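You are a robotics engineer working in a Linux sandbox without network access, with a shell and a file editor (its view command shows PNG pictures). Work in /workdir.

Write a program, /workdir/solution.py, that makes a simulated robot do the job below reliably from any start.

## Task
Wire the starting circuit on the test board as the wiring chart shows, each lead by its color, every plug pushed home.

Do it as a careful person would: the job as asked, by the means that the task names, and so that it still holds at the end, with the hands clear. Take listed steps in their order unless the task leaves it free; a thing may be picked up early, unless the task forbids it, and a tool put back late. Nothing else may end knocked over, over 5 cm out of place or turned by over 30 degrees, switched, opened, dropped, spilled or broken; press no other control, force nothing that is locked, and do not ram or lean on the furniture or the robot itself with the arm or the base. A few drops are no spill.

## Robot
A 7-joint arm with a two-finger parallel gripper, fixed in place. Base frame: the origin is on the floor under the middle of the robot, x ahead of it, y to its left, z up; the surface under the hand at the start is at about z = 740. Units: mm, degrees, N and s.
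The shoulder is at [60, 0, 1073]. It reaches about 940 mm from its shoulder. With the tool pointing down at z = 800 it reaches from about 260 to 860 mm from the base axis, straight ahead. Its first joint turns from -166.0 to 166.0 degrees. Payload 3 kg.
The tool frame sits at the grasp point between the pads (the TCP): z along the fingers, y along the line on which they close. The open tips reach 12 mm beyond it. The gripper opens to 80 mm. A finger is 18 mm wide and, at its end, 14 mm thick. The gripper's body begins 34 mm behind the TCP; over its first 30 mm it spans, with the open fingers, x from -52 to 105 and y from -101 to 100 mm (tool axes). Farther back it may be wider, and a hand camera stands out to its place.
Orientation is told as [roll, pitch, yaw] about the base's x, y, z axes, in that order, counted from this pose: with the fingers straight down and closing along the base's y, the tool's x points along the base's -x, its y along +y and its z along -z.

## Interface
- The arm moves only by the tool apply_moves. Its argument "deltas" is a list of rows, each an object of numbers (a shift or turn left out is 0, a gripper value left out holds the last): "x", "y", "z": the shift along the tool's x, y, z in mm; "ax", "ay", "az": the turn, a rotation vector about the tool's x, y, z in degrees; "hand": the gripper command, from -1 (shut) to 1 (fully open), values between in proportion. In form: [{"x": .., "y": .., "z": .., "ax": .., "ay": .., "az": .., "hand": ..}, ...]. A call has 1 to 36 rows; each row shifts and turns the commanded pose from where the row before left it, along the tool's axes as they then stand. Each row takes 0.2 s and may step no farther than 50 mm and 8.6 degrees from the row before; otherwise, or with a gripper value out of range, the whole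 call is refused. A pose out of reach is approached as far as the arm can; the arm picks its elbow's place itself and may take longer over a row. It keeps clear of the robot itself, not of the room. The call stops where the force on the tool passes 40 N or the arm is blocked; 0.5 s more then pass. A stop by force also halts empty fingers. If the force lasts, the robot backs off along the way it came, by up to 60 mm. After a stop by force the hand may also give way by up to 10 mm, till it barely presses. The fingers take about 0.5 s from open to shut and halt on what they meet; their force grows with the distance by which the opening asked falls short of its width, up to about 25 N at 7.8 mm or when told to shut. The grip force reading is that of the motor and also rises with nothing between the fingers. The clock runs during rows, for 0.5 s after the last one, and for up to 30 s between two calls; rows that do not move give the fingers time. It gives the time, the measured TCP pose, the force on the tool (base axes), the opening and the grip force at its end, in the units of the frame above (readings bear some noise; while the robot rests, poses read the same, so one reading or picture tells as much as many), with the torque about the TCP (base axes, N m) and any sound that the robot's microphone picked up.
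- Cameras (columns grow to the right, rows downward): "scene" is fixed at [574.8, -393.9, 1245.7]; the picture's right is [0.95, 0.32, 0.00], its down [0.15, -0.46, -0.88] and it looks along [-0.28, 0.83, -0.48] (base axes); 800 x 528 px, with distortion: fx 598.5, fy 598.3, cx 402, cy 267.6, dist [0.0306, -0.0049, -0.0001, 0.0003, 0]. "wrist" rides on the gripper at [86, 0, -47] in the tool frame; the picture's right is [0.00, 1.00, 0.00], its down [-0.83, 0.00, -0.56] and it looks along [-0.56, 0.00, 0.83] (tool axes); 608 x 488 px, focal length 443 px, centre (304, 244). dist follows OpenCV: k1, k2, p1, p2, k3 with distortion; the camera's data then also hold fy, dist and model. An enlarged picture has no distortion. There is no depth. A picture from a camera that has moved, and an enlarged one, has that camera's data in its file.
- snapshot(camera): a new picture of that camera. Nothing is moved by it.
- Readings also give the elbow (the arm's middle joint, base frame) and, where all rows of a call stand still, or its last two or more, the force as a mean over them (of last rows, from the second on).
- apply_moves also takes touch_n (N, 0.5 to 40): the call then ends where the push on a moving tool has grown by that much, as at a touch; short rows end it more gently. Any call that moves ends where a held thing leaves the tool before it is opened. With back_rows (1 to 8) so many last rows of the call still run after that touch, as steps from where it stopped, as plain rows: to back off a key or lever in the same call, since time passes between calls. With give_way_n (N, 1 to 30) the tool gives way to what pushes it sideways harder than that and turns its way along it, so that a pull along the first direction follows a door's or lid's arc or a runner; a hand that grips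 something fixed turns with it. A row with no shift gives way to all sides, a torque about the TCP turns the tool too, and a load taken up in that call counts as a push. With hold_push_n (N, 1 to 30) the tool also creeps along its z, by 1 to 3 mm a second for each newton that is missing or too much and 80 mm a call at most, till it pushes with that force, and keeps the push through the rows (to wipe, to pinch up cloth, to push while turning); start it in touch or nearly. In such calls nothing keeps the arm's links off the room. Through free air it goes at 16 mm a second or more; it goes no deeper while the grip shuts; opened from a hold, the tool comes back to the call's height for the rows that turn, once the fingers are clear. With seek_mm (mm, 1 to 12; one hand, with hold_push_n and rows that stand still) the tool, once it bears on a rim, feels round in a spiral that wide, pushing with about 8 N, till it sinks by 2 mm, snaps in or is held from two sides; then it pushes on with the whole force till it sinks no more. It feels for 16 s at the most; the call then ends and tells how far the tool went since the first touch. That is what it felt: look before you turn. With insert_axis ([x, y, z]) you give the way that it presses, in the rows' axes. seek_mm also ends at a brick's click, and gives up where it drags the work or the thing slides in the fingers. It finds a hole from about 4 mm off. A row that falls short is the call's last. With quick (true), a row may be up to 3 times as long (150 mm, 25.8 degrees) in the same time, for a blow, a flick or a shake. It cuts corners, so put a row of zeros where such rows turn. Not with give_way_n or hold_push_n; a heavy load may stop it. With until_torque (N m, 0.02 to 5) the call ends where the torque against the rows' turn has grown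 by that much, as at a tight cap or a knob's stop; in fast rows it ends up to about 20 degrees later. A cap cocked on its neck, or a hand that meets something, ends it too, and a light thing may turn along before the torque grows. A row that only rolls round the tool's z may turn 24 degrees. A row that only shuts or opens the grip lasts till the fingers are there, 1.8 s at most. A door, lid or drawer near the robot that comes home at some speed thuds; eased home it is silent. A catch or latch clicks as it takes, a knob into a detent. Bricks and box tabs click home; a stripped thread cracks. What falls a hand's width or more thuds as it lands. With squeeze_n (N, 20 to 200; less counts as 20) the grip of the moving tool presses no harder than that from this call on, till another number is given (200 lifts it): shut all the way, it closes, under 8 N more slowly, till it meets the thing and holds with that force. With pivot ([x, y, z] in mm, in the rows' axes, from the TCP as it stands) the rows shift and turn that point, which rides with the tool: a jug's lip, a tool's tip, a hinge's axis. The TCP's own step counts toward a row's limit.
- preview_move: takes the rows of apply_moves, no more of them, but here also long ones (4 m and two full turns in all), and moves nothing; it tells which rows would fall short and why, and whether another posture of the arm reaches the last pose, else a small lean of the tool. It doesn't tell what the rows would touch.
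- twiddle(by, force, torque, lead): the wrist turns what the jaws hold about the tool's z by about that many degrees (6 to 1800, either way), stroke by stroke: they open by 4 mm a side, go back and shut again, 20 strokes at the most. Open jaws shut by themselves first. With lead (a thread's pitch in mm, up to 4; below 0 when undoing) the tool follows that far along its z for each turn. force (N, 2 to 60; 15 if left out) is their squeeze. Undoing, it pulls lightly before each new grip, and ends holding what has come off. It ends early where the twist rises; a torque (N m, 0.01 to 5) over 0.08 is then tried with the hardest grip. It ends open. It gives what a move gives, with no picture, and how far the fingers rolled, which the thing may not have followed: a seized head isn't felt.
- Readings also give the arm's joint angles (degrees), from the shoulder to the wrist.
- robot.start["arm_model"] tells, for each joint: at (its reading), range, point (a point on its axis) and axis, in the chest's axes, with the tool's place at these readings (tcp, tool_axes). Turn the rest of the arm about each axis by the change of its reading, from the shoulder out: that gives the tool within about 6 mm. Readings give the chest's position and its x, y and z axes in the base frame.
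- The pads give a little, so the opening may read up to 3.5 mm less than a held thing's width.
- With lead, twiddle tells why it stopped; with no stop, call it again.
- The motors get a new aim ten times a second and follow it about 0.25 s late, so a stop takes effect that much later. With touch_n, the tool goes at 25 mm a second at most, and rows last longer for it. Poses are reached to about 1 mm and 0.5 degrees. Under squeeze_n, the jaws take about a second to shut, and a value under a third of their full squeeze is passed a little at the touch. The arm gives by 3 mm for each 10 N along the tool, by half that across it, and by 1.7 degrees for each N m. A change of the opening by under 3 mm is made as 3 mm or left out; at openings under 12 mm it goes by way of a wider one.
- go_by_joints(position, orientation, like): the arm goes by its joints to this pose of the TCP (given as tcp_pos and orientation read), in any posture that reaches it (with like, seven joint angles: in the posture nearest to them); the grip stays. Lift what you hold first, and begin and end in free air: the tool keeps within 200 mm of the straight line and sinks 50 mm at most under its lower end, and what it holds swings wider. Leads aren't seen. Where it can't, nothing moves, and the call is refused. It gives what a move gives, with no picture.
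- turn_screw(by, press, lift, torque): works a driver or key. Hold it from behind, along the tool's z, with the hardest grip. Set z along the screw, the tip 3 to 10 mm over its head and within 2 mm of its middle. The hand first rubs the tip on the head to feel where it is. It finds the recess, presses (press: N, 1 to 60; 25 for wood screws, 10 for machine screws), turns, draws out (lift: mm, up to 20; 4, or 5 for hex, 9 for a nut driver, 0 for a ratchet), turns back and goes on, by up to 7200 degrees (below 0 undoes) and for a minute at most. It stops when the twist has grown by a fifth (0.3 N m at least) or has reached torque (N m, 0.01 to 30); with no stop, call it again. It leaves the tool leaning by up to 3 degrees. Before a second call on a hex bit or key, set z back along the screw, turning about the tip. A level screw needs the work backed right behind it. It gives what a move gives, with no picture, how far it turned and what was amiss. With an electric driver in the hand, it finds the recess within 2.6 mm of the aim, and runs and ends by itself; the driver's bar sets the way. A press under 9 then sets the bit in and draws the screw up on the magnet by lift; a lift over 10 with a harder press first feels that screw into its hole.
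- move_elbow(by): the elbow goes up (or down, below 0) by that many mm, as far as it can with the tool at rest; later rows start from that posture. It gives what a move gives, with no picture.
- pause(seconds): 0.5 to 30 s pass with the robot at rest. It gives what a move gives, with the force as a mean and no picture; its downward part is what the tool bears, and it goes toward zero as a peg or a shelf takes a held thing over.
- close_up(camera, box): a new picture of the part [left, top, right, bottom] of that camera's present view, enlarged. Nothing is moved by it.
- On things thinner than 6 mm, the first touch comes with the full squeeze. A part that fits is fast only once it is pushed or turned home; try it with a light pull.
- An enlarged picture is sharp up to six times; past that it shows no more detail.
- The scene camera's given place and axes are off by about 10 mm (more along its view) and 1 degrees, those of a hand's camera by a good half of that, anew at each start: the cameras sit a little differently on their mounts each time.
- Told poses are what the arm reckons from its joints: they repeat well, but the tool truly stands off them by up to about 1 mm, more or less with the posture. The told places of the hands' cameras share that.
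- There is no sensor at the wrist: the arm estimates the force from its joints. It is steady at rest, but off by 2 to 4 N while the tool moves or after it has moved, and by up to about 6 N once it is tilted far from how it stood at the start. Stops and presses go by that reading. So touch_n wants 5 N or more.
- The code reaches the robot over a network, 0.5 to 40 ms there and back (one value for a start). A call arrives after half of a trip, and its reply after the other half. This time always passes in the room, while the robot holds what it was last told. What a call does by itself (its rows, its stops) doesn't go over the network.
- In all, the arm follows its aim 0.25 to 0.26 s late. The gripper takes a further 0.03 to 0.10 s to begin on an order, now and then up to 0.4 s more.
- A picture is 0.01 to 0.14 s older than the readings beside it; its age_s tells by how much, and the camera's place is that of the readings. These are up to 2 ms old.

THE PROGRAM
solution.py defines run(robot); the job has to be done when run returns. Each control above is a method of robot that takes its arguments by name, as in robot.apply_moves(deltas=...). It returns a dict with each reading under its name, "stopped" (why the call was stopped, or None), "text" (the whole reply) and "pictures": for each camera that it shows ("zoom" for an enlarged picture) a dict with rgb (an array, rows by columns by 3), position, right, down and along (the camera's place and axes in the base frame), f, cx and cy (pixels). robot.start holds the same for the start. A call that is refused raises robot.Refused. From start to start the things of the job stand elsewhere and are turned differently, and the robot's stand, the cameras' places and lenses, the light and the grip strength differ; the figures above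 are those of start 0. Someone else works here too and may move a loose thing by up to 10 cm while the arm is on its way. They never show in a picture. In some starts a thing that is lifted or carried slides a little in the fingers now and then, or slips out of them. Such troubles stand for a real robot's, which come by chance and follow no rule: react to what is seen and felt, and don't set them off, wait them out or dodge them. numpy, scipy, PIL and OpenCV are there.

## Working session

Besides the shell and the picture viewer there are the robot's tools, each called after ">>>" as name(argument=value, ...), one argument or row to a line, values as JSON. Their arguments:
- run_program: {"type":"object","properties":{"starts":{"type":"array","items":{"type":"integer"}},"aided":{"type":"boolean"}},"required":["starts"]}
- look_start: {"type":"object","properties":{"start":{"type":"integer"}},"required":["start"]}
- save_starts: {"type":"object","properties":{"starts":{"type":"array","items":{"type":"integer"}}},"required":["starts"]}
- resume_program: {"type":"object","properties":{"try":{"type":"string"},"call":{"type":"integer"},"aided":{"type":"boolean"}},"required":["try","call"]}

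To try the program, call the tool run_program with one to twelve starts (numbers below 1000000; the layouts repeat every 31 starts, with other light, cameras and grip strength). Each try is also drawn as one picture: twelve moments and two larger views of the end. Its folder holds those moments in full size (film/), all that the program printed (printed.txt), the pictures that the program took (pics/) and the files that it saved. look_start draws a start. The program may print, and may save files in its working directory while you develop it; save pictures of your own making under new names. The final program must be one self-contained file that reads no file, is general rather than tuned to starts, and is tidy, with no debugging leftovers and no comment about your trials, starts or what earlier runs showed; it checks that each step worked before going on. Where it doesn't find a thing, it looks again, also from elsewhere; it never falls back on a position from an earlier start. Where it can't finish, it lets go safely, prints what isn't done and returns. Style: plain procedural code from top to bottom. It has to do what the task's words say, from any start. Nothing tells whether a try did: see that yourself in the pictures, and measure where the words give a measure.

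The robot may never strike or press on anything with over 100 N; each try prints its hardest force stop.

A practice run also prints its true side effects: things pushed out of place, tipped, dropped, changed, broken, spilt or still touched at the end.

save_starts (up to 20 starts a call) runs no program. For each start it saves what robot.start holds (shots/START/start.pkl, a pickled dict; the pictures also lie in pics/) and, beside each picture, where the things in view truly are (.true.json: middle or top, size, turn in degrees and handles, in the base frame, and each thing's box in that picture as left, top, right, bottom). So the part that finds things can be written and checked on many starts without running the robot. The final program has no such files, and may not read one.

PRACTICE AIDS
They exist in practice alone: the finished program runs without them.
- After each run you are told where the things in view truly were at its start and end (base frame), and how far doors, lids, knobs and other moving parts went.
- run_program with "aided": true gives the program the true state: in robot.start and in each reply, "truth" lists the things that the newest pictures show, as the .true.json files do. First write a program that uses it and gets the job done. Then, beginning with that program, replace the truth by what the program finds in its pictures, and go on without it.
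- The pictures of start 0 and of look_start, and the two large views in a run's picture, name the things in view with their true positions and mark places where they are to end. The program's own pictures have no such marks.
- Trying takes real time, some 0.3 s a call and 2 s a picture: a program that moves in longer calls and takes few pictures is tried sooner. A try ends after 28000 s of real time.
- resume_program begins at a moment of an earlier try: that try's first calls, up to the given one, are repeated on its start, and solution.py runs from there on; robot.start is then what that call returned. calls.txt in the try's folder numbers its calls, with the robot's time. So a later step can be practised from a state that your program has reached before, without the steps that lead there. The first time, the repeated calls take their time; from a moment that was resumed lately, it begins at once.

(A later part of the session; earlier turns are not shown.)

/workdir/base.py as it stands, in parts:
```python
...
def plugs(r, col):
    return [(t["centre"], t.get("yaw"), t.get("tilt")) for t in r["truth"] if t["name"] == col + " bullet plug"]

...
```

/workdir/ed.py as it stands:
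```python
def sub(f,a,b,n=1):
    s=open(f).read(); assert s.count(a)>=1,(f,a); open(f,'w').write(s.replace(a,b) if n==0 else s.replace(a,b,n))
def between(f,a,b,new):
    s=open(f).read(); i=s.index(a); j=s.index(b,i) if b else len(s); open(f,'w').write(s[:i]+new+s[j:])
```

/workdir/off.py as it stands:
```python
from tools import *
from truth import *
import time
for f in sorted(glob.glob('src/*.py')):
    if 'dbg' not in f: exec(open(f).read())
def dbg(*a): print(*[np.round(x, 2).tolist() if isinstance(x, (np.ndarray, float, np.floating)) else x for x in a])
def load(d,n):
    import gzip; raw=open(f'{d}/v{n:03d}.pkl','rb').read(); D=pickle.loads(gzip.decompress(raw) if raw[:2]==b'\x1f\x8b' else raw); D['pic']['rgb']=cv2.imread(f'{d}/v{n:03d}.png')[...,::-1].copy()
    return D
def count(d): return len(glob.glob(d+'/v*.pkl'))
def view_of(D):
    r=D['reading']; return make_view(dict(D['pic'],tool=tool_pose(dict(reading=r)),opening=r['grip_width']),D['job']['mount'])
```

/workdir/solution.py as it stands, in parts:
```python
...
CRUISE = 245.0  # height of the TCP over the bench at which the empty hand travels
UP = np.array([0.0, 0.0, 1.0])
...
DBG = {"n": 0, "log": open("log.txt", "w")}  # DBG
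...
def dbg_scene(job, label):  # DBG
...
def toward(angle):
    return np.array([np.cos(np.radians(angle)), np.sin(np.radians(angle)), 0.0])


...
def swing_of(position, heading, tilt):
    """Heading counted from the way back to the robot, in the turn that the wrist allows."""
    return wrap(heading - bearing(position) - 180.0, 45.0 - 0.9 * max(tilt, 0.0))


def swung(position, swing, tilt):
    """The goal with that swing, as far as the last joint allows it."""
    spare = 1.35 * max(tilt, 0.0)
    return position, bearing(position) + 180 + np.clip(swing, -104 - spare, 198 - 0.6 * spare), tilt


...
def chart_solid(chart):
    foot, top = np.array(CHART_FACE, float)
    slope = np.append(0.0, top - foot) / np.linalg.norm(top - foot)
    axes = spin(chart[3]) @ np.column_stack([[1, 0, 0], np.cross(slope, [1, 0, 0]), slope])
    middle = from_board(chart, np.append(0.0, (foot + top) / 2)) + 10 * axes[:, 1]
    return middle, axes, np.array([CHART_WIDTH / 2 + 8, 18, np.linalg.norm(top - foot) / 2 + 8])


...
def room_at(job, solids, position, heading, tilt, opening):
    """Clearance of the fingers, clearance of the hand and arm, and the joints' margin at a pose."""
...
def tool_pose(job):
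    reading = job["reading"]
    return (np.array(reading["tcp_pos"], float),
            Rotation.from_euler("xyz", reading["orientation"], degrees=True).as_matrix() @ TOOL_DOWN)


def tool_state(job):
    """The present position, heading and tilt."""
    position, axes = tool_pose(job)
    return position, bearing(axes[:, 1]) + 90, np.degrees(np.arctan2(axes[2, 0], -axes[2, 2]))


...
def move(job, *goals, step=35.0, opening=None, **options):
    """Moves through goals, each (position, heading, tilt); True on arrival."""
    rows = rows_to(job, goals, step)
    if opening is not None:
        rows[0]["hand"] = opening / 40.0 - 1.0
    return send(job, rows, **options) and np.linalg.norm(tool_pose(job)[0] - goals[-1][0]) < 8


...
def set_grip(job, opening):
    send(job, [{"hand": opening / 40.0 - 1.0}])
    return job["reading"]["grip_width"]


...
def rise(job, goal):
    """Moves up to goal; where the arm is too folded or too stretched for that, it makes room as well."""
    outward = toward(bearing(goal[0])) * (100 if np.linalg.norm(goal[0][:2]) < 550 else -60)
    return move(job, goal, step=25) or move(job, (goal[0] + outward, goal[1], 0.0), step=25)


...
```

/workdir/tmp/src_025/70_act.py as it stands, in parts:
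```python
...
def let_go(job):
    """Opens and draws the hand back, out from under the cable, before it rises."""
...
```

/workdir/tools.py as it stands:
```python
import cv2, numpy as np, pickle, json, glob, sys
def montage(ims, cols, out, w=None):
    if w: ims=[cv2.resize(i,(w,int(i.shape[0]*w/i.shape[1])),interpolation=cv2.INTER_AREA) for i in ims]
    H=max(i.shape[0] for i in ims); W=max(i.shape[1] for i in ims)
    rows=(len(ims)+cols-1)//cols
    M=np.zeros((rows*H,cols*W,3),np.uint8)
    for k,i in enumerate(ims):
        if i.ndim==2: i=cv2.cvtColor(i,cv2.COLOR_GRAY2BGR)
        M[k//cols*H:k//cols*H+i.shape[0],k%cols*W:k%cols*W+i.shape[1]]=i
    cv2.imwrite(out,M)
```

View /workdir/tmp/m1.png

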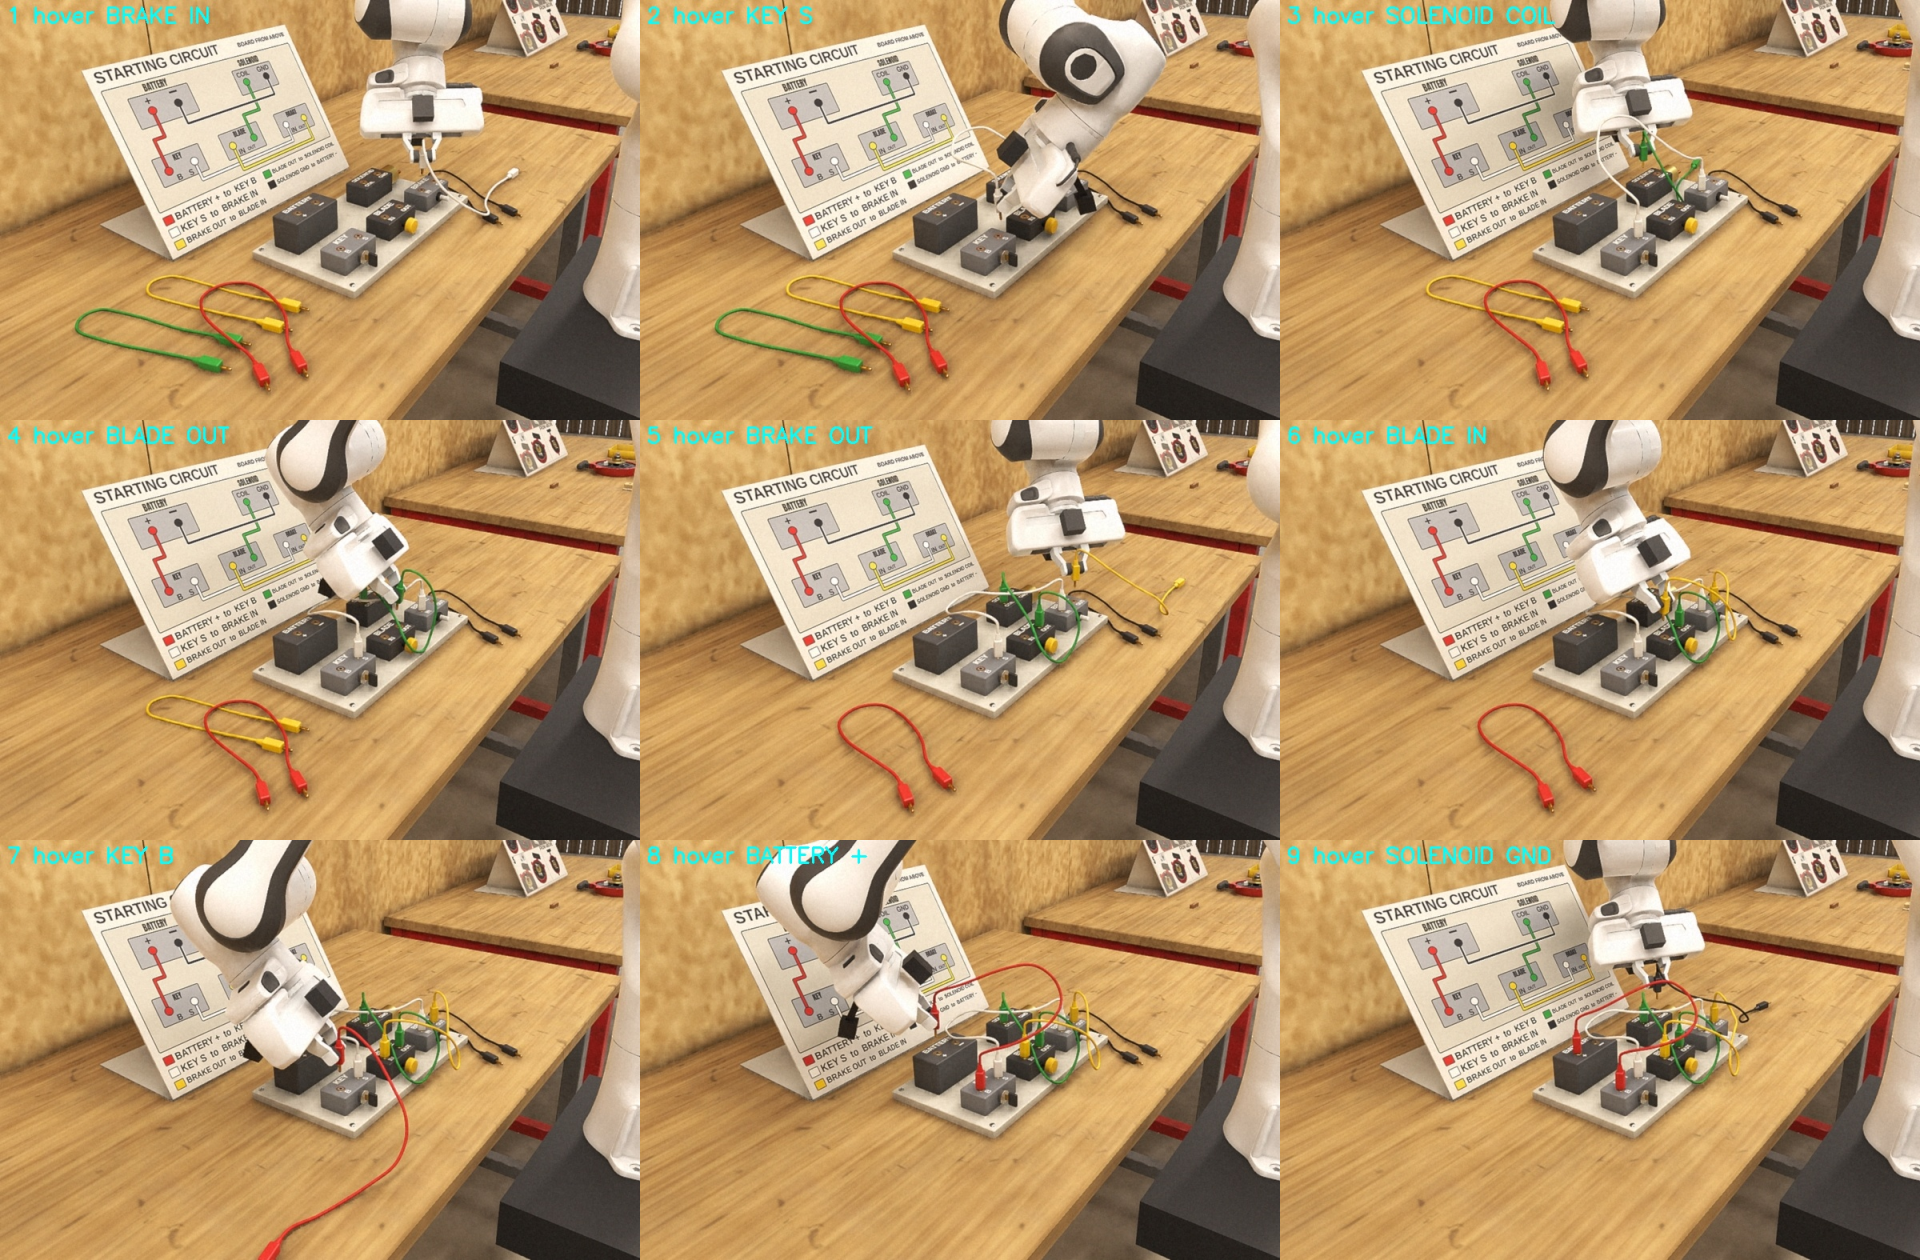

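```bash
cd /workdir && grep -n -B22 -A8 ' pop' runs/025_start8/log.txt | grep -v '   pic' | cut -c1-200 | head -60; grep -n -B22 -A8 ' pop' runs/025_start17/log.txt | grep -v '   pic' | cut -c1-200 | head -40
```

```text
463-hold 1.0 [19.9, -0.3, -9.5, 2.0] low 0.9300000071525574 [19.66, -0.3, -9.5, 2.0]
464-   scene 7 hover BLADE IN
465-   mv t=568.1 n=3 [-21.4, -37.2, 80.0] sw 174 tilt -41 F [-1.0, 0.0, -1.0] w 11.4 [21, 40, 30, 107, -11, 80, -161]  
466-   mv t=568.9 n=1 [-20.2, -37.4, 79.8] sw 174 tilt -41 F [-1.2, 0.6, -1.0] w 11.4 [21, 39, 30, 107, -11, 80, -162]  
467-   mv t=569.6 n=1 [-20.4, -36.5, 80.1] sw 174 tilt -41 F [-0.9, 0.4, -1.1] w 11.4 [21, 40, 30, 107, -11, 80, -162]  
468-   mv t=570.9 n=4 [-19.9, -34.8, 74.2] sw 174 tilt -41 F [1.7, 1.4, 2.0] w 11.4 [21, 40, 30, 106, -11, 79, -162]  
469-   step 0.8 3.17 4.32
470-   mv t=572.0 n=3 [-20.0, -34.9, 70.8] sw 174 tilt -41 F [3.4, 0.3, 2.0] w 11.4 [21, 41, 30, 106, -11, 78, -162]  
471-   step 0.64 6.57 8.67
472-   mv t=572.9 n=2 [-19.8, -34.7, 68.9] sw 174 tilt -41 F [2.7, 0.3, 7.1] w 11.4 [22, 41, 30, 106, -11, 79, -161]  
473-   step 0.87 8.47 12.27
474-   mv t=573.8 n=2 [-19.8, -34.4, 67.4] sw 174 tilt -41 F [-2.4, -2.5, 13.8] w 11.4 [22, 42, 30, 105, -11, 79, -162]  
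475-   step 1.16 9.97 14.37
476-   mv t=574.8 n=2 [-19.7, -33.0, 64.8] sw 174 tilt -41 F [-4.8, -4.2, 13.0] w 11.4 [22, 42, 30, 105, -12, 79, -162]  
477-   step 2.58 12.57 16.07
478-   mv t=575.9 n=3 [-19.9, -33.3, 63.1] sw 174 tilt -41 F [3.9, 3.1, 9.7] w 11.4 [22, 42, 30, 106, -12, 78, -161] snap 
479-   step 2.21 14.27 18.87
480-probe [2.21, -0.4, -0.27] asked 18.87       snap [3.9, 3.1, 9.7]
481-   mv t=576.8 n=2 [-19.9, -35.0, 63.2] sw 174 tilt -41 F [4.7, 4.1, -0.6] w 11.4 [22, 41, 30, 106, -12, 78, -161]  
482-   mv t=578.1 n=1 [-19.9, -35.0, 63.2] sw 174 tilt -41 F [-2.5, 0.5, 0.8] w 23.4 [22, 42, 30, 106, -12, 78, -161]  
483-   mv t=581.5 n=11 [-18.4, 9.4, 116.6] sw 170 tilt -42 F [-3.7, -0.6, -5.3] w 23.4 [20, 43, 32, 95, -7, 88, -162]  stopped in row 10: the force on the tool passed its limit at 52 N (the readings a
484:   mv t=582.6 n=6 [-20.5, -0.7, 141.4] sw 168 tilt -37 F [-1.1, -0.8, 0.9] w 23.4 [18, 35, 33, 104, -6, 81, -160] pop stopped in row 3: the force on the tool passed its limit at 52 N (the readings
485-   mv t=584.3 n=6 [-16.6, -51.8, 243.5] sw 170 tilt -0 F [-1.2, -0.8, -1.5] w 23.4 [12, -8, 39, 140, 6, 47, -170]  
486-   mv t=585.0 n=1 [-17.0, -51.4, 243.6] sw 170 tilt -0 F [-0.6, -0.2, -0.9] w 23.4 [12, -8, 38, 140, 7, 47, -170]  
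487-   mv t=585.8 n=0 [-17.3, -51.3, 243.6] sw 170 tilt -0 F [-0.6, -0.3, -1.0] w 23.4 [12, -8, 38, 140, 7, 47, -170]  
488-   mv t=593.4 n=35 [-106.9, -90.1, 244.5] sw -62 tilt -15 F [0.5, 1.0, 0.2] w 79.8 [-3, -32, 71, 146, 23, 43, 55]  
489-   mv t=594.1 n=1 [-107.1, -90.0, 229.1] sw -62 tilt -15 F [-0.8, 2.3, 1.0] w 79.8 [-4, -30, 74, 147, 24, 40, 55]  
492-   zoom BRAKE IN -140 51
--
844-   plug red 0.82 [773.82, -89.44, 6.0] -91.52
845-   plug red 0.82 [774.03, -122.66, 6.0] 90.42
846-   plug red 0.82 [773.91, -135.55, 6.0] -91.21
847-   plug red 0.82 [773.98, -19.45, 6.0] 90.98
848-   plug red 0.81 [774.03, -70.48, 6.0] -90.58
849-   plug red 0.81 [774.03, -100.69, 6.0] -90.89
850-   mv t=837.5 n=1 [540.1, -137.7, 357.4] sw 52 tilt 15 F [-0.8, 0.8, -0.7] w 80.0 [27, 25, -40, 86, 3, 83, -56]  
851-   mv t=838.6 n=0 [539.5, -137.8, 357.5] sw 52 tilt 15 F [-0.1, 0.4, -1.4] w 80.0 [16, 22, -26, 86, -3, 83, -53]  
852-   mv t=845.3 n=31 [-538.7, -134.4, 355.6] sw -51 tilt 15 F [1.0, -0.5, 0.9] w 80.0 [78, 36, 29, 67, -4, 89, 60]  
853-   mv t=846.0 n=1 [-539.5, -136.9, 357.6] sw -52 tilt 15 F [1.0, 0.6, -0.7] w 80.0 [78, 36, 29, 67, -4, 89, 60]  
855-   plug red 0.93 [-302.65, -90.07, 6.0] -120.33
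856-   plug red 0.93 [-340.5, -91.05, 6.0] -108.64
857-== wire yellow ['BLADE IN'] [] t 847.0
858-shift None
859-unplug BRAKE OUT
860-   mv t=848.2 n=1 [-540.2, -137.8, 357.6] sw -52 tilt 15 F [0.7, 0.4, -0.4] w 80.0 [79, 36, 29, 66, -4, 89, 60]  
861-   mv t=849.0 n=0 [-540.2, -137.8, 357.6] sw -52 tilt 15 F [0.7, 0.4, -0.4] w 80.0 [79, 36, 29, 66, -4, 89, 60]  
862-   mv t=853.7 n=21 [158.2, -87.0, 242.7] sw 50 tilt -41 F [-1.9, 2.2, 1.5] w 27.2 [85, -33, -64, 160, 22, 11, -78]  
863-   mv t=855.0 n=4 [157.6, -87.6, 108.2] sw 49 tilt -41 F [1.0, 2.9, 0.5] w 27.2 [122, -44, -106, 158, 22, -11, -92]  
864-   mv t=857.1 n=8 [137.0, -53.7, 62.3] sw 46 tilt -41 F [-0.3, 1.8, 1.3] w 27.2 [138, -52, -117, 152, 21, -18, -94]  
865-   mv t=858.0 n=1 [137.7, -53.2, 62.5] sw 46 tilt -41 F [2.1, 1.2, 2.3] w 11.4 [138, -52, -117, 152, 21, -18, -94]  
866:   mv t=860.8 n=11 [137.4, -52.9, 102.9] sw 46 tilt -41 F [-0.8, 3.3, 0.8] w 11.4 [133, -45, -110, 154, 23, -13, -90] pop 
867-plan BRAKE OUT -55.0 40.0
868-   mv t=866.1 n=17 [154.9, -82.0, 440.3] sw 46 tilt -0 F [1.5, 2.4, 1.5] w 11.4 [65, -23, -30, 123, -11, 78, -33]  
869-   mv t=869.5 n=14 [403.0, 90.9, 441.1] sw 67 tilt 0 F [-2.1, -0.6, 0.2] w 11.4 [36, 38, -39, 54, 23, 94, -75]  
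870-   mv t=870.5 n=0 [402.1, 91.0, 441.3] sw 67 tilt 0 F [-1.3, 1.2, 0.6] w 11.4 [31, 36, -30, 54, 17, 93, -73]  
871-   mv t=879.5 n=32 [137.6, -53.7, 148.7] sw 51 tilt -41 F [-1.2, 3.4, 1.0] w 11.4 [48, 5, -20, 146, 90, 33, -132]  
873-high 1.0 [18.94, -0.7, -9.5, 2.0]
874-   mv t=881.9 n=4 [138.9, -53.7, 102.1] sw 51 tilt -41 F [1.1, 3.6, 2.2] w 11.4 [50, 14, -22, 144, 100, 36, -142]  
502-high 0.949999988079071 [19.02, -0.1, -9.5, 4.0]
503-   mv t=613.0 n=3 [-20.3, -35.4, 102.7] sw 174 tilt -41 F [-2.6, -0.2, 1.2] w 11.4 [-77, 22, 27, 129, -9, 73, -172]  
505-hold 0.949999988079071 [19.02, -0.2, -9.5, 10.0] low 0.949999988079071 [19.02, -0.2, -9.5, 10.0]
506-   scene 7 hover BLADE IN
507-   mv t=615.2 n=3 [-20.5, -40.5, 79.7] sw 174 tilt -41 F [-1.5, 0.3, 1.5] w 11.4 [-77, 25, 26, 130, -10, 70, -172]  
508-   mv t=615.9 n=1 [-20.3, -40.8, 78.5] sw 174 tilt -41 F [-2.2, 0.3, 1.4] w 11.4 [-76, 25, 26, 130, -10, 70, -171]  
509-   mv t=616.6 n=1 [-21.7, -40.0, 79.1] sw 173 tilt -41 F [-1.1, 0.3, 0.1] w 11.4 [-76, 25, 26, 130, -10, 70, -172]  
510-   mv t=617.9 n=4 [-20.9, -38.8, 73.4] sw 174 tilt -41 F [-2.9, -2.5, 3.7] w 11.4 [-76, 26, 26, 129, -11, 69, -171]  
511-   step -3.3 3.13 4.8
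512-   mv t=618.8 n=2 [-20.9, -38.9, 72.1] sw 174 tilt -41 F [-1.8, -1.3, 11.0] w 11.4 [-76, 26, 26, 129, -11, 69, -171]  
513-   step -3.44 4.43 8.63
514-   mv t=619.9 n=3 [-20.6, -37.4, 69.3] sw 174 tilt -42 F [-6.9, 6.2, 12.7] w 11.4 [-76, 27, 25, 128, -11, 70, -171]  
515-   step -1.86 7.23 10.13
516-   mv t=620.8 n=2 [-21.1, -36.7, 67.4] sw 174 tilt -42 F [-8.4, 5.4, 15.8] w 11.4 [-76, 28, 25, 128, -11, 70, -171]  
517-   step -1.27 9.13 13.13
518-   mv t=621.7 n=2 [-20.8, -34.9, 63.5] sw 174 tilt -42 F [-8.4, 3.1, 8.8] w 11.4 [-76, 28, 25, 128, -11, 69, -171] snap 
519-   step 0.58 13.03 15.23
520-probe [0.58, 0.51, 0.97] asked 15.23      snap [-8.4, 3.1, 8.8]
521-   mv t=622.4 n=1 [-20.8, -35.0, 63.5] sw 174 tilt -41 F [-7.2, 1.7, 2.5] w 11.4 [-76, 28, 25, 128, -11, 69, -171]  
522-   mv t=623.7 n=1 [-20.8, -35.0, 63.6] sw 174 tilt -41 F [-1.9, 0.1, 1.0] w 23.4 [-76, 28, 25, 128, -11, 69, -170]  
523-   mv t=626.8 n=11 [-18.2, 10.7, 117.2] sw 170 tilt -42 F [-4.1, 2.9, -3.8] w 23.4 [-76, 27, 26, 119, -5, 79, -173]  stopped in row 10: the force on the tool passed its limit at 44 N (the readings
524:   mv t=627.9 n=6 [-21.8, -1.0, 142.4] sw 168 tilt -36 F [-2.0, 2.4, 3.7] w 23.4 [-77, 18, 26, 126, -2, 74, -174] pop stopped in row 3: the force on the tool passed its limit at 52 N (the readings
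525-   mv t=629.8 n=7 [-21.2, 112.5, 243.4] sw 170 tilt -0 F [-0.9, 0.8, 0.1] w 23.4 [-75, 4, 27, 128, -3, 49, -172]  
526-   mv t=630.5 n=1 [-20.8, 111.9, 244.6] sw 171 tilt -0 F [-1.3, 0.5, -0.6] w 23.4 [-75, 4, 27, 128, -2, 49, -174]  
527-   mv t=631.3 n=0 [-20.7, 112.0, 244.6] sw 171 tilt -0 F [-1.4, 0.4, -0.7] w 23.4 [-75, 4, 27, 128, -2, 49, -174]  
528-   mv t=638.9 n=35 [-88.1, -75.0, 245.0] sw -62 tilt -8 F [-1.0, -1.5, 0.5] w 79.5 [-84, -47, 53, 162, 38, 52, 30]  
529-   mv t=639.5 n=1 [-88.9, -75.6, 244.9] sw -62 tilt -8 F [-0.9, -1.4, -0.6] w 79.5 [-84, -47, 53, 162, 38, 52, 30]  
532-   zoom BRAKE IN -140 55
--
754-   plug red 0.91 [-255.47, -165.03, 6.0] -93.53
755-   mv t=788.0 n=1 [-539.4, -40.7, 364.8] sw -52 tilt 30 F [-0.3, 1.0, 1.0] w 80.0 [-4, 25, 6, 78, 19, 98, 45]  
756-   mv t=795.5 n=31 [539.2, -141.6, 354.4] sw 60 tilt 15 F [-1.3, -1.1, -0.5] w 80.0 [-70, 30, -48, 83, 8, 81, -71]  
757-   mv t=796.2 n=1 [540.2, -136.4, 356.9] sw 60 tilt 15 F [0.0, 1.0, 0.0] w 80.0 [-70, 31, -47, 82, 8, 82, -71]  
759-   plug red 0.83 [775.89, 27.3, 6.0] 91.79
760-   plug red 0.82 [776.21, -120.46, 6.0] -91.34
761-   plug red 0.82 [776.26, -87.13, 6.0] -91.03
762-   plug red 0.81 [776.09, -137.12, 6.0] -91.15
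763-   plug red 0.81 [776.23, -56.55, 6.0] -90.4
764-   plug red 0.8 [776.11, -26.66, 6.0] -91.65
765-   plug red 0.8 [776.52, -5.99, 6.0] 89.6
```

```bash
cd /workdir && python - <<'E'
from tools import *
fs=[f'runs/025_start8/s{n:03d}.jpg' for n in (4,5,6,7)]+[f'runs/025_start17/s{n:03d}.jpg' for n in (5,6,7,8)]
montage([cv2.imread(f) for f in fs],4,'tmp/m1.png',w=500)
E
```

```text
(no output)
```

View /workdir/tmp/m1.png

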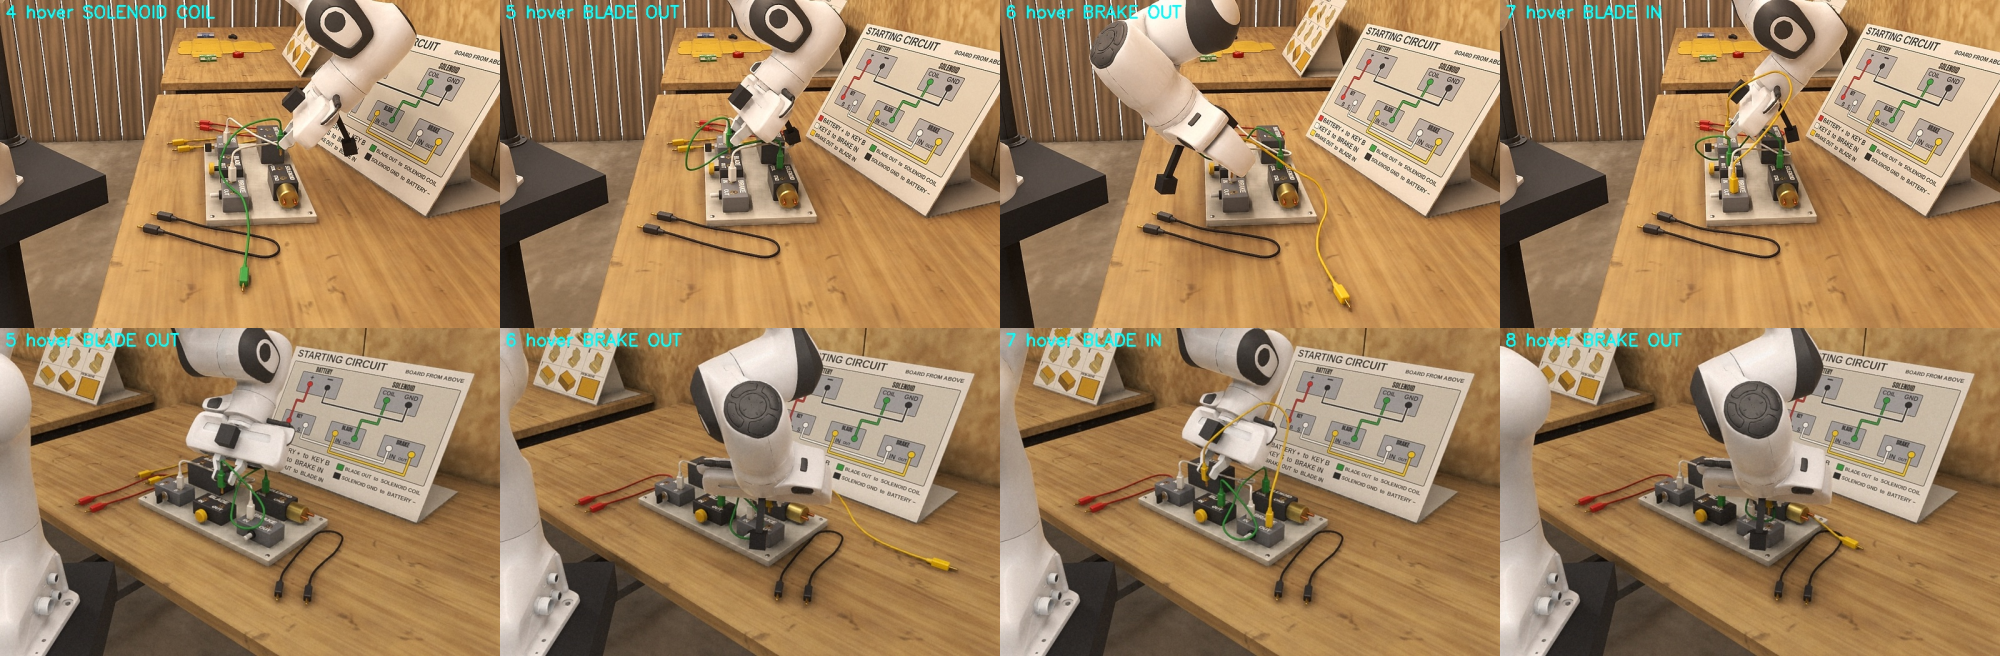

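```bash
cd /workdir && awk '/== wire red/{c++} c>=2 && c<=6' runs/025_start17/log.txt | grep -v '   mv' | cut -c1-140 | head -120; grep -h '^plan' runs/025_start*/log.txt | grep -e 'BRAKE OUT' -e 'BLADE IN' | paste - - | head -20
```

```text
== wire red ['KEY B', 'BATTERY +'] [243, 265] t 1059.0
   pic 144
   pic 145
cable 0.92 [496.07, -110.6, 751.18, 9.0, 0.0] (180, 0)
aside (180, 0) ([-285.0, -30.0, 6.0], -45)
   pic 146
   plug red 0.84 [-358.1, 42.37, 6.0] 134.16
   plug red 0.82 [-267.13, -47.23, 6.0] -46.78
== wire red ['KEY B', 'BATTERY +'] [0, 0] t 1108.9
   pic 147
   pic 148
   plug red 0.76 [-245.37, -81.26, 6.0] 135.29
   plug red 0.74 [-267.72, -49.15, 6.0] -46.15
   close 0.38 [-265.02, -50.88, 15.06] -48.15 rise 17.66
take: missed 0.0
   pic 149
   pic 150
   plug red 0.87 [-284.94, -32.2, 6.0] -43.65
   plug red 0.84 [-341.58, 18.82, 6.0] 137.29
   plug red 0.82 [-225.01, -74.27, 6.0] -35.4
   plug red 0.8 [-242.36, -83.5, 6.0] -47.4
   plug red 0.79 [-367.94, 44.56, 6.0] -44.59
== wire red ['KEY B', 'BATTERY +'] [0, 0] t 1143.8
   pic 151
   pic 152
   plug red 0.86 [-303.0, -14.33, 6.0] -43.96
take: not seen
   pic 153
   plug red 0.78 [-242.55, -82.62, 6.0] -46.46
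   plug red 0.73 [-284.33, -29.5, 6.0] 143.97
== wire red ['KEY B', 'BATTERY +'] [0, 263] t 1157.8
   pic 154
   pic 155
   plug red 0.82 [-292.83, -23.15, 6.0] -44.59
take: not seen
   pic 156
   plug red 0.78 [-242.55, -82.52, 6.0] -46.15
   pic 157
   plug red 0.86 [-286.36, -30.72, 6.0] -43.34
   plug red 0.85 [-338.28, 16.25, 6.0] 136.66
   plug red 0.79 [-367.36, 44.31, 6.0] -44.28
== wire red ['KEY B', 'BATTERY +'] [0, 0, 260] t 1177.2
   pic 158
   pic 159
   plug red 0.85 [-304.36, -11.6, 6.0] -42.71
take: not seen
   pic 160
   pic 161
   plug red 0.86 [-284.56, -32.26, 6.0] -43.65
   plug red 0.84 [-337.14, 14.71, 6.0] 137.91
   plug red 0.82 [-225.16, -74.21, 6.0] -35.09
   plug red 0.8 [-242.44, -83.37, 6.0] -47.4
   plug red 0.78 [-367.82, 44.62, 6.0] -44.28
plan BRAKE OUT -65.0 25.0	plan BRAKE OUT -65.0 25.0
plan BLADE IN 85.0 15.35	plan BRAKE OUT -60.0 30.0
plan BLADE IN 85.0 15.35	plan BRAKE OUT -70.0 5.0
plan BRAKE OUT -60.0 30.0	plan BLADE IN 85.0 15.35
plan BRAKE OUT -30.0 25.0	plan BRAKE OUT 50.0 -10.0
plan BLADE IN 85.0 15.35	plan BRAKE OUT -60.0 30.0
plan BLADE IN 85.0 15.35	plan BRAKE OUT -60.0 30.0
plan BLADE IN 85.0 15.35	plan BRAKE OUT -60.0 30.0
plan BRAKE OUT -60.0 30.0	plan BLADE IN 85.0 15.35
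plan BRAKE OUT 50.0 -20.0	plan BLADE IN 85.0 15.35
plan BRAKE OUT -60.0 30.0	plan BLADE IN 85.0 15.35
plan BRAKE OUT -55.0 40.0	plan BLADE IN 85.0 15.35
```

```bash
cd /workdir && python - <<'E'
from tools import *
fs=[f'runs/025_start17/v{n:03d}.png' for n in (143,146,148,150,152,154)]
montage([cv2.imread(f) for f in fs],3,'tmp/m1.png',w=608)
E
grep -n -e '== wire red' -e '   pic' runs/025_start17/log.txt | awk '/wire red/{print prev; print; } {prev=$0}' | head -8;  grep -e '== wire' -e 'aside' -e '^cable' runs/025_start17/log.txt | head -40
```

```text
936:   pic 140
944:== wire red ['KEY B', 'BATTERY +'] [331, 430] t 1012.7
967:   pic 143
972:== wire red ['KEY B', 'BATTERY +'] [243, 265] t 1059.0
996:   pic 146
999:== wire red ['KEY B', 'BATTERY +'] [0, 0] t 1108.9
1028:   pic 150
1034:== wire red ['KEY B', 'BATTERY +'] [0, 0] t 1143.8
== wire white ['BRAKE IN', 'KEY S'] [0, 0] t 91.5
== wire white ['KEY S'] [0] t 149.3
== wire green ['BLADE OUT', 'SOLENOID COIL'] [0, 0] t 224.7
== wire green ['BLADE OUT'] [52] t 291.6
== wire green ['BLADE OUT'] [0] t 320.5
== wire green ['BLADE OUT'] [0] t 400.0
== wire yellow ['BLADE IN', 'BRAKE OUT'] [81, 80] t 465.3
aside (0, 0) ([-270.0, 75.0, 6.0], 30)
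== wire yellow ['BLADE IN', 'BRAKE OUT'] [0, 0] t 510.1
== wire yellow ['BLADE IN'] [0] t 570.9
== wire yellow ['BLADE IN'] [] t 797.2
aside (0, 49.0) ([345.0, 75.0, 6.0], 135)
== wire yellow ['BLADE IN', 'BRAKE OUT'] [0, 0] t 879.3
== wire yellow ['BLADE IN'] [0] t 936.9
== wire red ['KEY B', 'BATTERY +'] [331, 430] t 1012.7
cable 0.98 [441.34, -173.51, 740.87, 305.81, 0.0] (0, -20)
aside (0, -20) ([-225.0, -60.0, 6.0], -30)
== wire red ['KEY B', 'BATTERY +'] [243, 265] t 1059.0
cable 0.92 [496.07, -110.6, 751.18, 9.0, 0.0] (180, 0)
aside (180, 0) ([-285.0, -30.0, 6.0], -45)
== wire red ['KEY B', 'BATTERY +'] [0, 0] t 1108.9
== wire red ['KEY B', 'BATTERY +'] [0, 0] t 1143.8
== wire red ['KEY B', 'BATTERY +'] [0, 263] t 1157.8
== wire red ['KEY B', 'BATTERY +'] [0, 0, 260] t 1177.2
== wire red ['KEY B', 'BATTERY +'] [0, 0] t 1195.2
== wire red ['KEY B', 'BATTERY +'] [0, 258] t 1208.4
== wire red ['KEY B', 'BATTERY +'] [0, 0] t 1227.4
== wire red ['KEY B', 'BATTERY +'] [0, 240] t 1252.1
== wire red ['KEY B', 'BATTERY +'] [0, 0, 261] t 1277.0
== wire red ['KEY B', 'BATTERY +'] [0, 0] t 1297.0
== wire black ['SOLENOID GND', 'BATTERY -'] [0, 0] t 1315.5
aside (0, 0) ([225.0, -120.0, 6.0], -150)
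== wire black ['SOLENOID GND', 'BATTERY -'] [0, 0] t 1358.6
== wire black ['SOLENOID GND'] [0] t 1417.7
== wire red ['KEY B', 'BATTERY +'] [0, 0] t 1497.4
== wire red ['KEY B', 'BATTERY +'] [0, 0] t 1517.7
== wire red ['KEY B', 'BATTERY +'] [0, 0] t 1542.7
== wire red ['KEY B', 'BATTERY +'] [0, 263] t 1559.9
== wire red ['KEY B', 'BATTERY +'] [0, 0] t 1591.1
== wire red ['KEY B', 'BATTERY +'] [0, 0, 270] t 1611.5
```

View /workdir/tmp/m1.png

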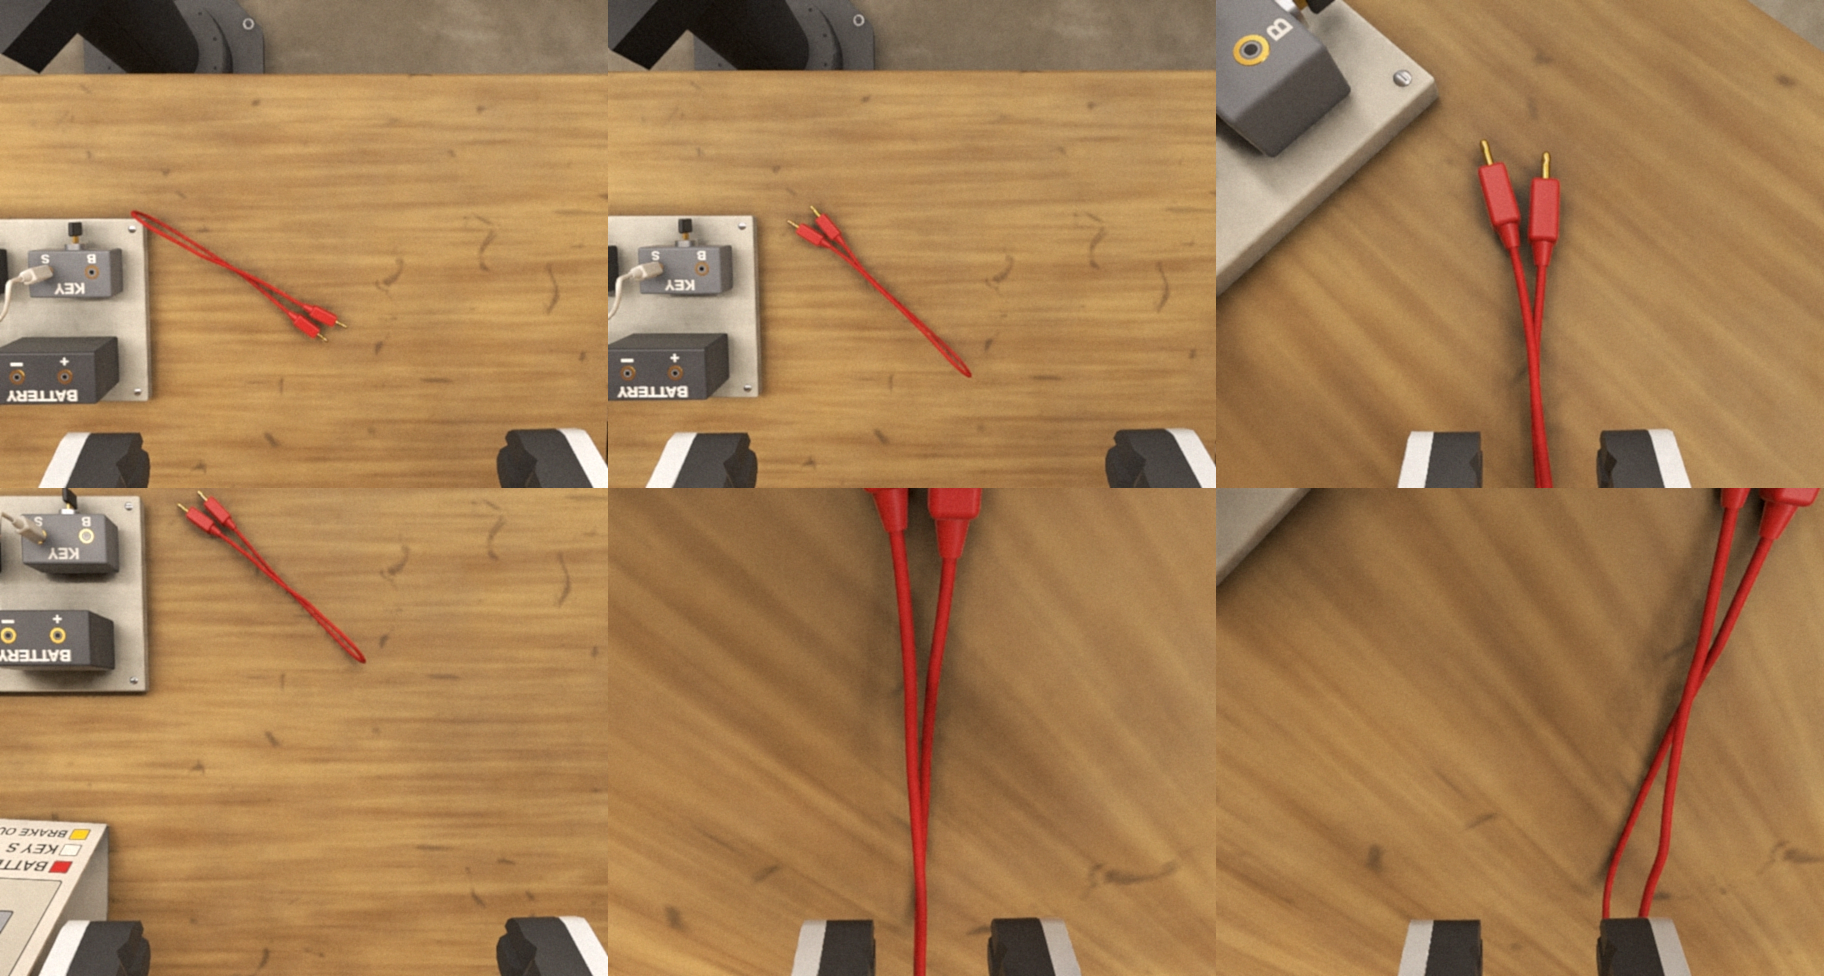

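```bash
cd /workdir && for s in 14 15 17; do grep -v '   mv' runs/025_start$s/log.txt | grep -B4 -A3 '^cable' | grep -e pic -e cable -e aside| tr '\n' ' '; echo; done; python - <<'E'
from tools import *
fs=[f'runs/025_start17/v{n:03d}.png' for n in (11,12,140,142,145)]
montage([cv2.imread(f) for f in fs],3,'tmp/m1.png',w=608)
E
```

```text
   pic 61    pic 62 cable 0.98 [181.7, 655.68, 742.08, 223.5, 0.0] (0, 0) aside (0, 0) ([-270.0, 30.0, 6.0], 30)    pic 63 
   pic 65    pic 66 cable 0.96 [389.4, 331.81, 744.15, 151.69, 0.0] (0, 0) aside (0, 0) ([-240.0, -75.0, 6.0], 0)    pic 67 
   pic 141    pic 142 cable 0.98 [441.34, -173.51, 740.87, 305.81, 0.0] (0, -20) aside (0, -20) ([-225.0, -60.0, 6.0], -30)    pic 143    pic 144    pic 145 cable 0.92 [496.07, -110.6, 751.18, 9.0, 0.0] (180, 0) aside (180, 0) ([-285.0, -30.0, 6.0], -45)    pic 146    pic 235    pic 236 cable 0.94 [513.86, -111.03, 753.81, 180.0, 0.0] (0, 22) aside (0, 22) ([-300.0, -15.0, 6.0], -90)    pic 237 
```

View /workdir/tmp/m1.png

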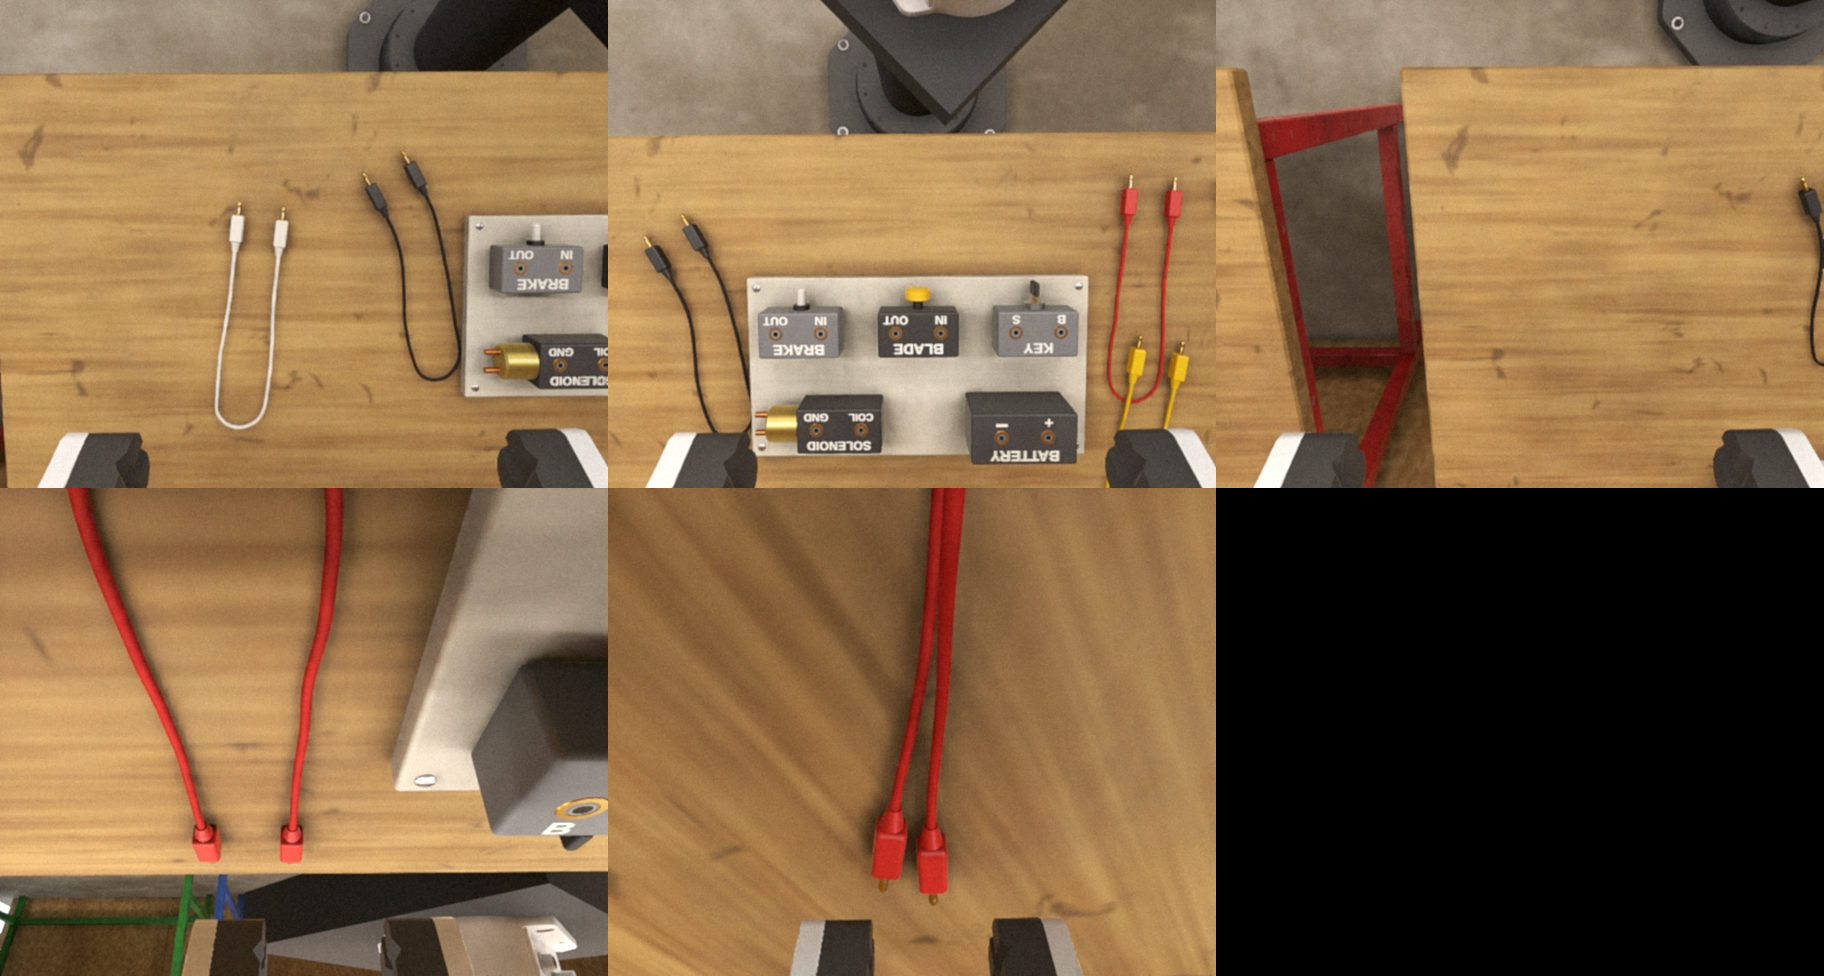

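```bash
cd /workdir
grep -h -o 'stopped.*' runs/025_start*/log.txt | sed 's/[0-9]\+/N/g' | sort | uniq -c; grep -n 'stopped' runs/025_start8/calls.txt | head -5 | cut -c1-400; sed -n 1,3p runs/025_start8/calls.txt | cut -c1-300; grep -n -E '57[6-9]\.|58[0-2]\.' runs/025_start8/calls.txt | cut -c1-200;  grep -n -E '62[1-7]\.[0-9] s' runs/025_start17/calls.txt | cut -c1-200
```

```text
      8 stopped in row N: the force on the tool changed by as much as was asked; the commanded pos
      2 stopped in row N: the force on the tool passed its limit at N N (the readings are from a
      3 stopped in row N: the force on the tool passed its limit at N N (the readings are from af
1 0.0 s snapshot
2 5.7 s apply_moves
3 8.2 s go_by_joints
385:385 576.8 s apply_moves
386:386 578.1 s apply_moves
387:387 581.5 s apply_moves
388:388 582.6 s apply_moves
420:420 621.7 s apply_moves
421:421 622.4 s apply_moves
422:422 623.7 s apply_moves
423:423 626.8 s apply_moves
424:424 627.9 s apply_moves
1180:1180 1621.0 s pause
1181:1181 1621.0 s snapshot
1182:1182 1623.0 s apply_moves
1183:1183 1625.1 s apply_moves
1184:1184 1625.8 s apply_moves
1185:1185 1626.8 s pause
1186:1186 1626.8 s snapshot
1187:1187 1627.9 s apply_moves
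```

```bash
cd /workdir && python - <<'E'
from ed import *
between('src/70_act.py','def let_go(job):','def lay_aside','''def let_go(job):
    """Opens and draws the hand back, out from under the cable, before it rises.

    If a cable holds the hand back, the hand leans over forward so that the cable slides off it.
    """
    set_grip(job, 23)
    (position, heading, tilt), back = tool_state(job), -tool_pose(job)[1][:, 2]
    length = next((length for length in (125, 105, 85)
                   if min(room_at(job, [chart_solid(job["chart"])], position + length * back, heading, tilt, 23)) > 8), 60)
    swing, clear = swing_of(position, heading, tilt), (position + length * back, heading, tilt)
    for lean, away in ((20, 55), (45, 80), (45, 20)):
        top = np.append(clear[0][:2], max(clear[0][2], job["board"][2] + CRUISE)), clear[1], max(clear[2], -20)
        if move(job, clear, top, step=12, touch_n=9) or not job["reading"]["stopped"]:
            break
        dbg("hooked", lean); dbg_scene(job, "hooked")  # DBG
        clear = swung(position + 55 * UP + away * toward(heading), swing, lean)
        move(job, (position + 50 * back, heading, tilt), clear, step=12)
        dbg_scene(job, "tipped")  # DBG
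    if tool_pose(job)[0][2] < top[0][2] - 10:
        rise(job, top)


''')
E
cat > mkres.py <<'E'
# mkres.py RUNDIR PIC 'code' : solution.py that restores the job as at that picture and runs code
from off import *
d,n,code=sys.argv[1],int(sys.argv[2]),sys.argv[3]
j=load(d,n)['job']
import base64,zlib
s=''.join(open(f).read() for f in sorted(glob.glob('src/*.py')))
j['limits']=np.array(j['limits'])
first=load(d,1); r=first['reading']; p,a=tool_pose(dict(reading=r)); j['eye'],j['gaze']=a.T@(first['pic']['position']-p),a.T@first['pic']['along']
def plain(x):
    if isinstance(x,np.ndarray): return ('nd',x.tolist(),str(x.dtype))
    if isinstance(x,dict): return {k:plain(v) for k,v in x.items()}
    if isinstance(x,list): return [plain(v) for v in x]
    return float(x) if isinstance(x,np.floating) else x
blob=base64.b64encode(zlib.compress(pickle.dumps(plain(j),2))).decode()
s+=f'''
def run(robot):
    import base64,zlib
    def back(x):
        if isinstance(x,tuple) and x and x[0]=='nd': return np.array(x[1],x[2])
        if isinstance(x,dict): return {{k:back(v) for k,v in x.items()}}
        if isinstance(x,list): return [back(v) for v in x]
        return x
    job=dict(robot=robot,reading=robot.start,heard="",popped=False,failed=[],missed=[],tried=[],lane=None)
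    job.update(back(pickle.loads(zlib.decompress(base64.b64decode("{blob}")))))
    robot.start.setdefault("pictures",{{}}).update(robot.snapshot(camera="scene")["pictures"])
'''+''.join('    '+l+'\n' for l in code.split('\n'))
open('solution.py','w').write(s)
E
grep -n '   pic' runs/025_start8/log.txt | awk -F: '$1<470' | tail -1; python mkres.py runs/025_start8 49 'job["seated"]["BLADE IN"]=job["board"][3]+85
dbg_scene(job,"before")
let_go(job)
dbg_scene(job,"after")'
```

```text
462:   pic 49
```

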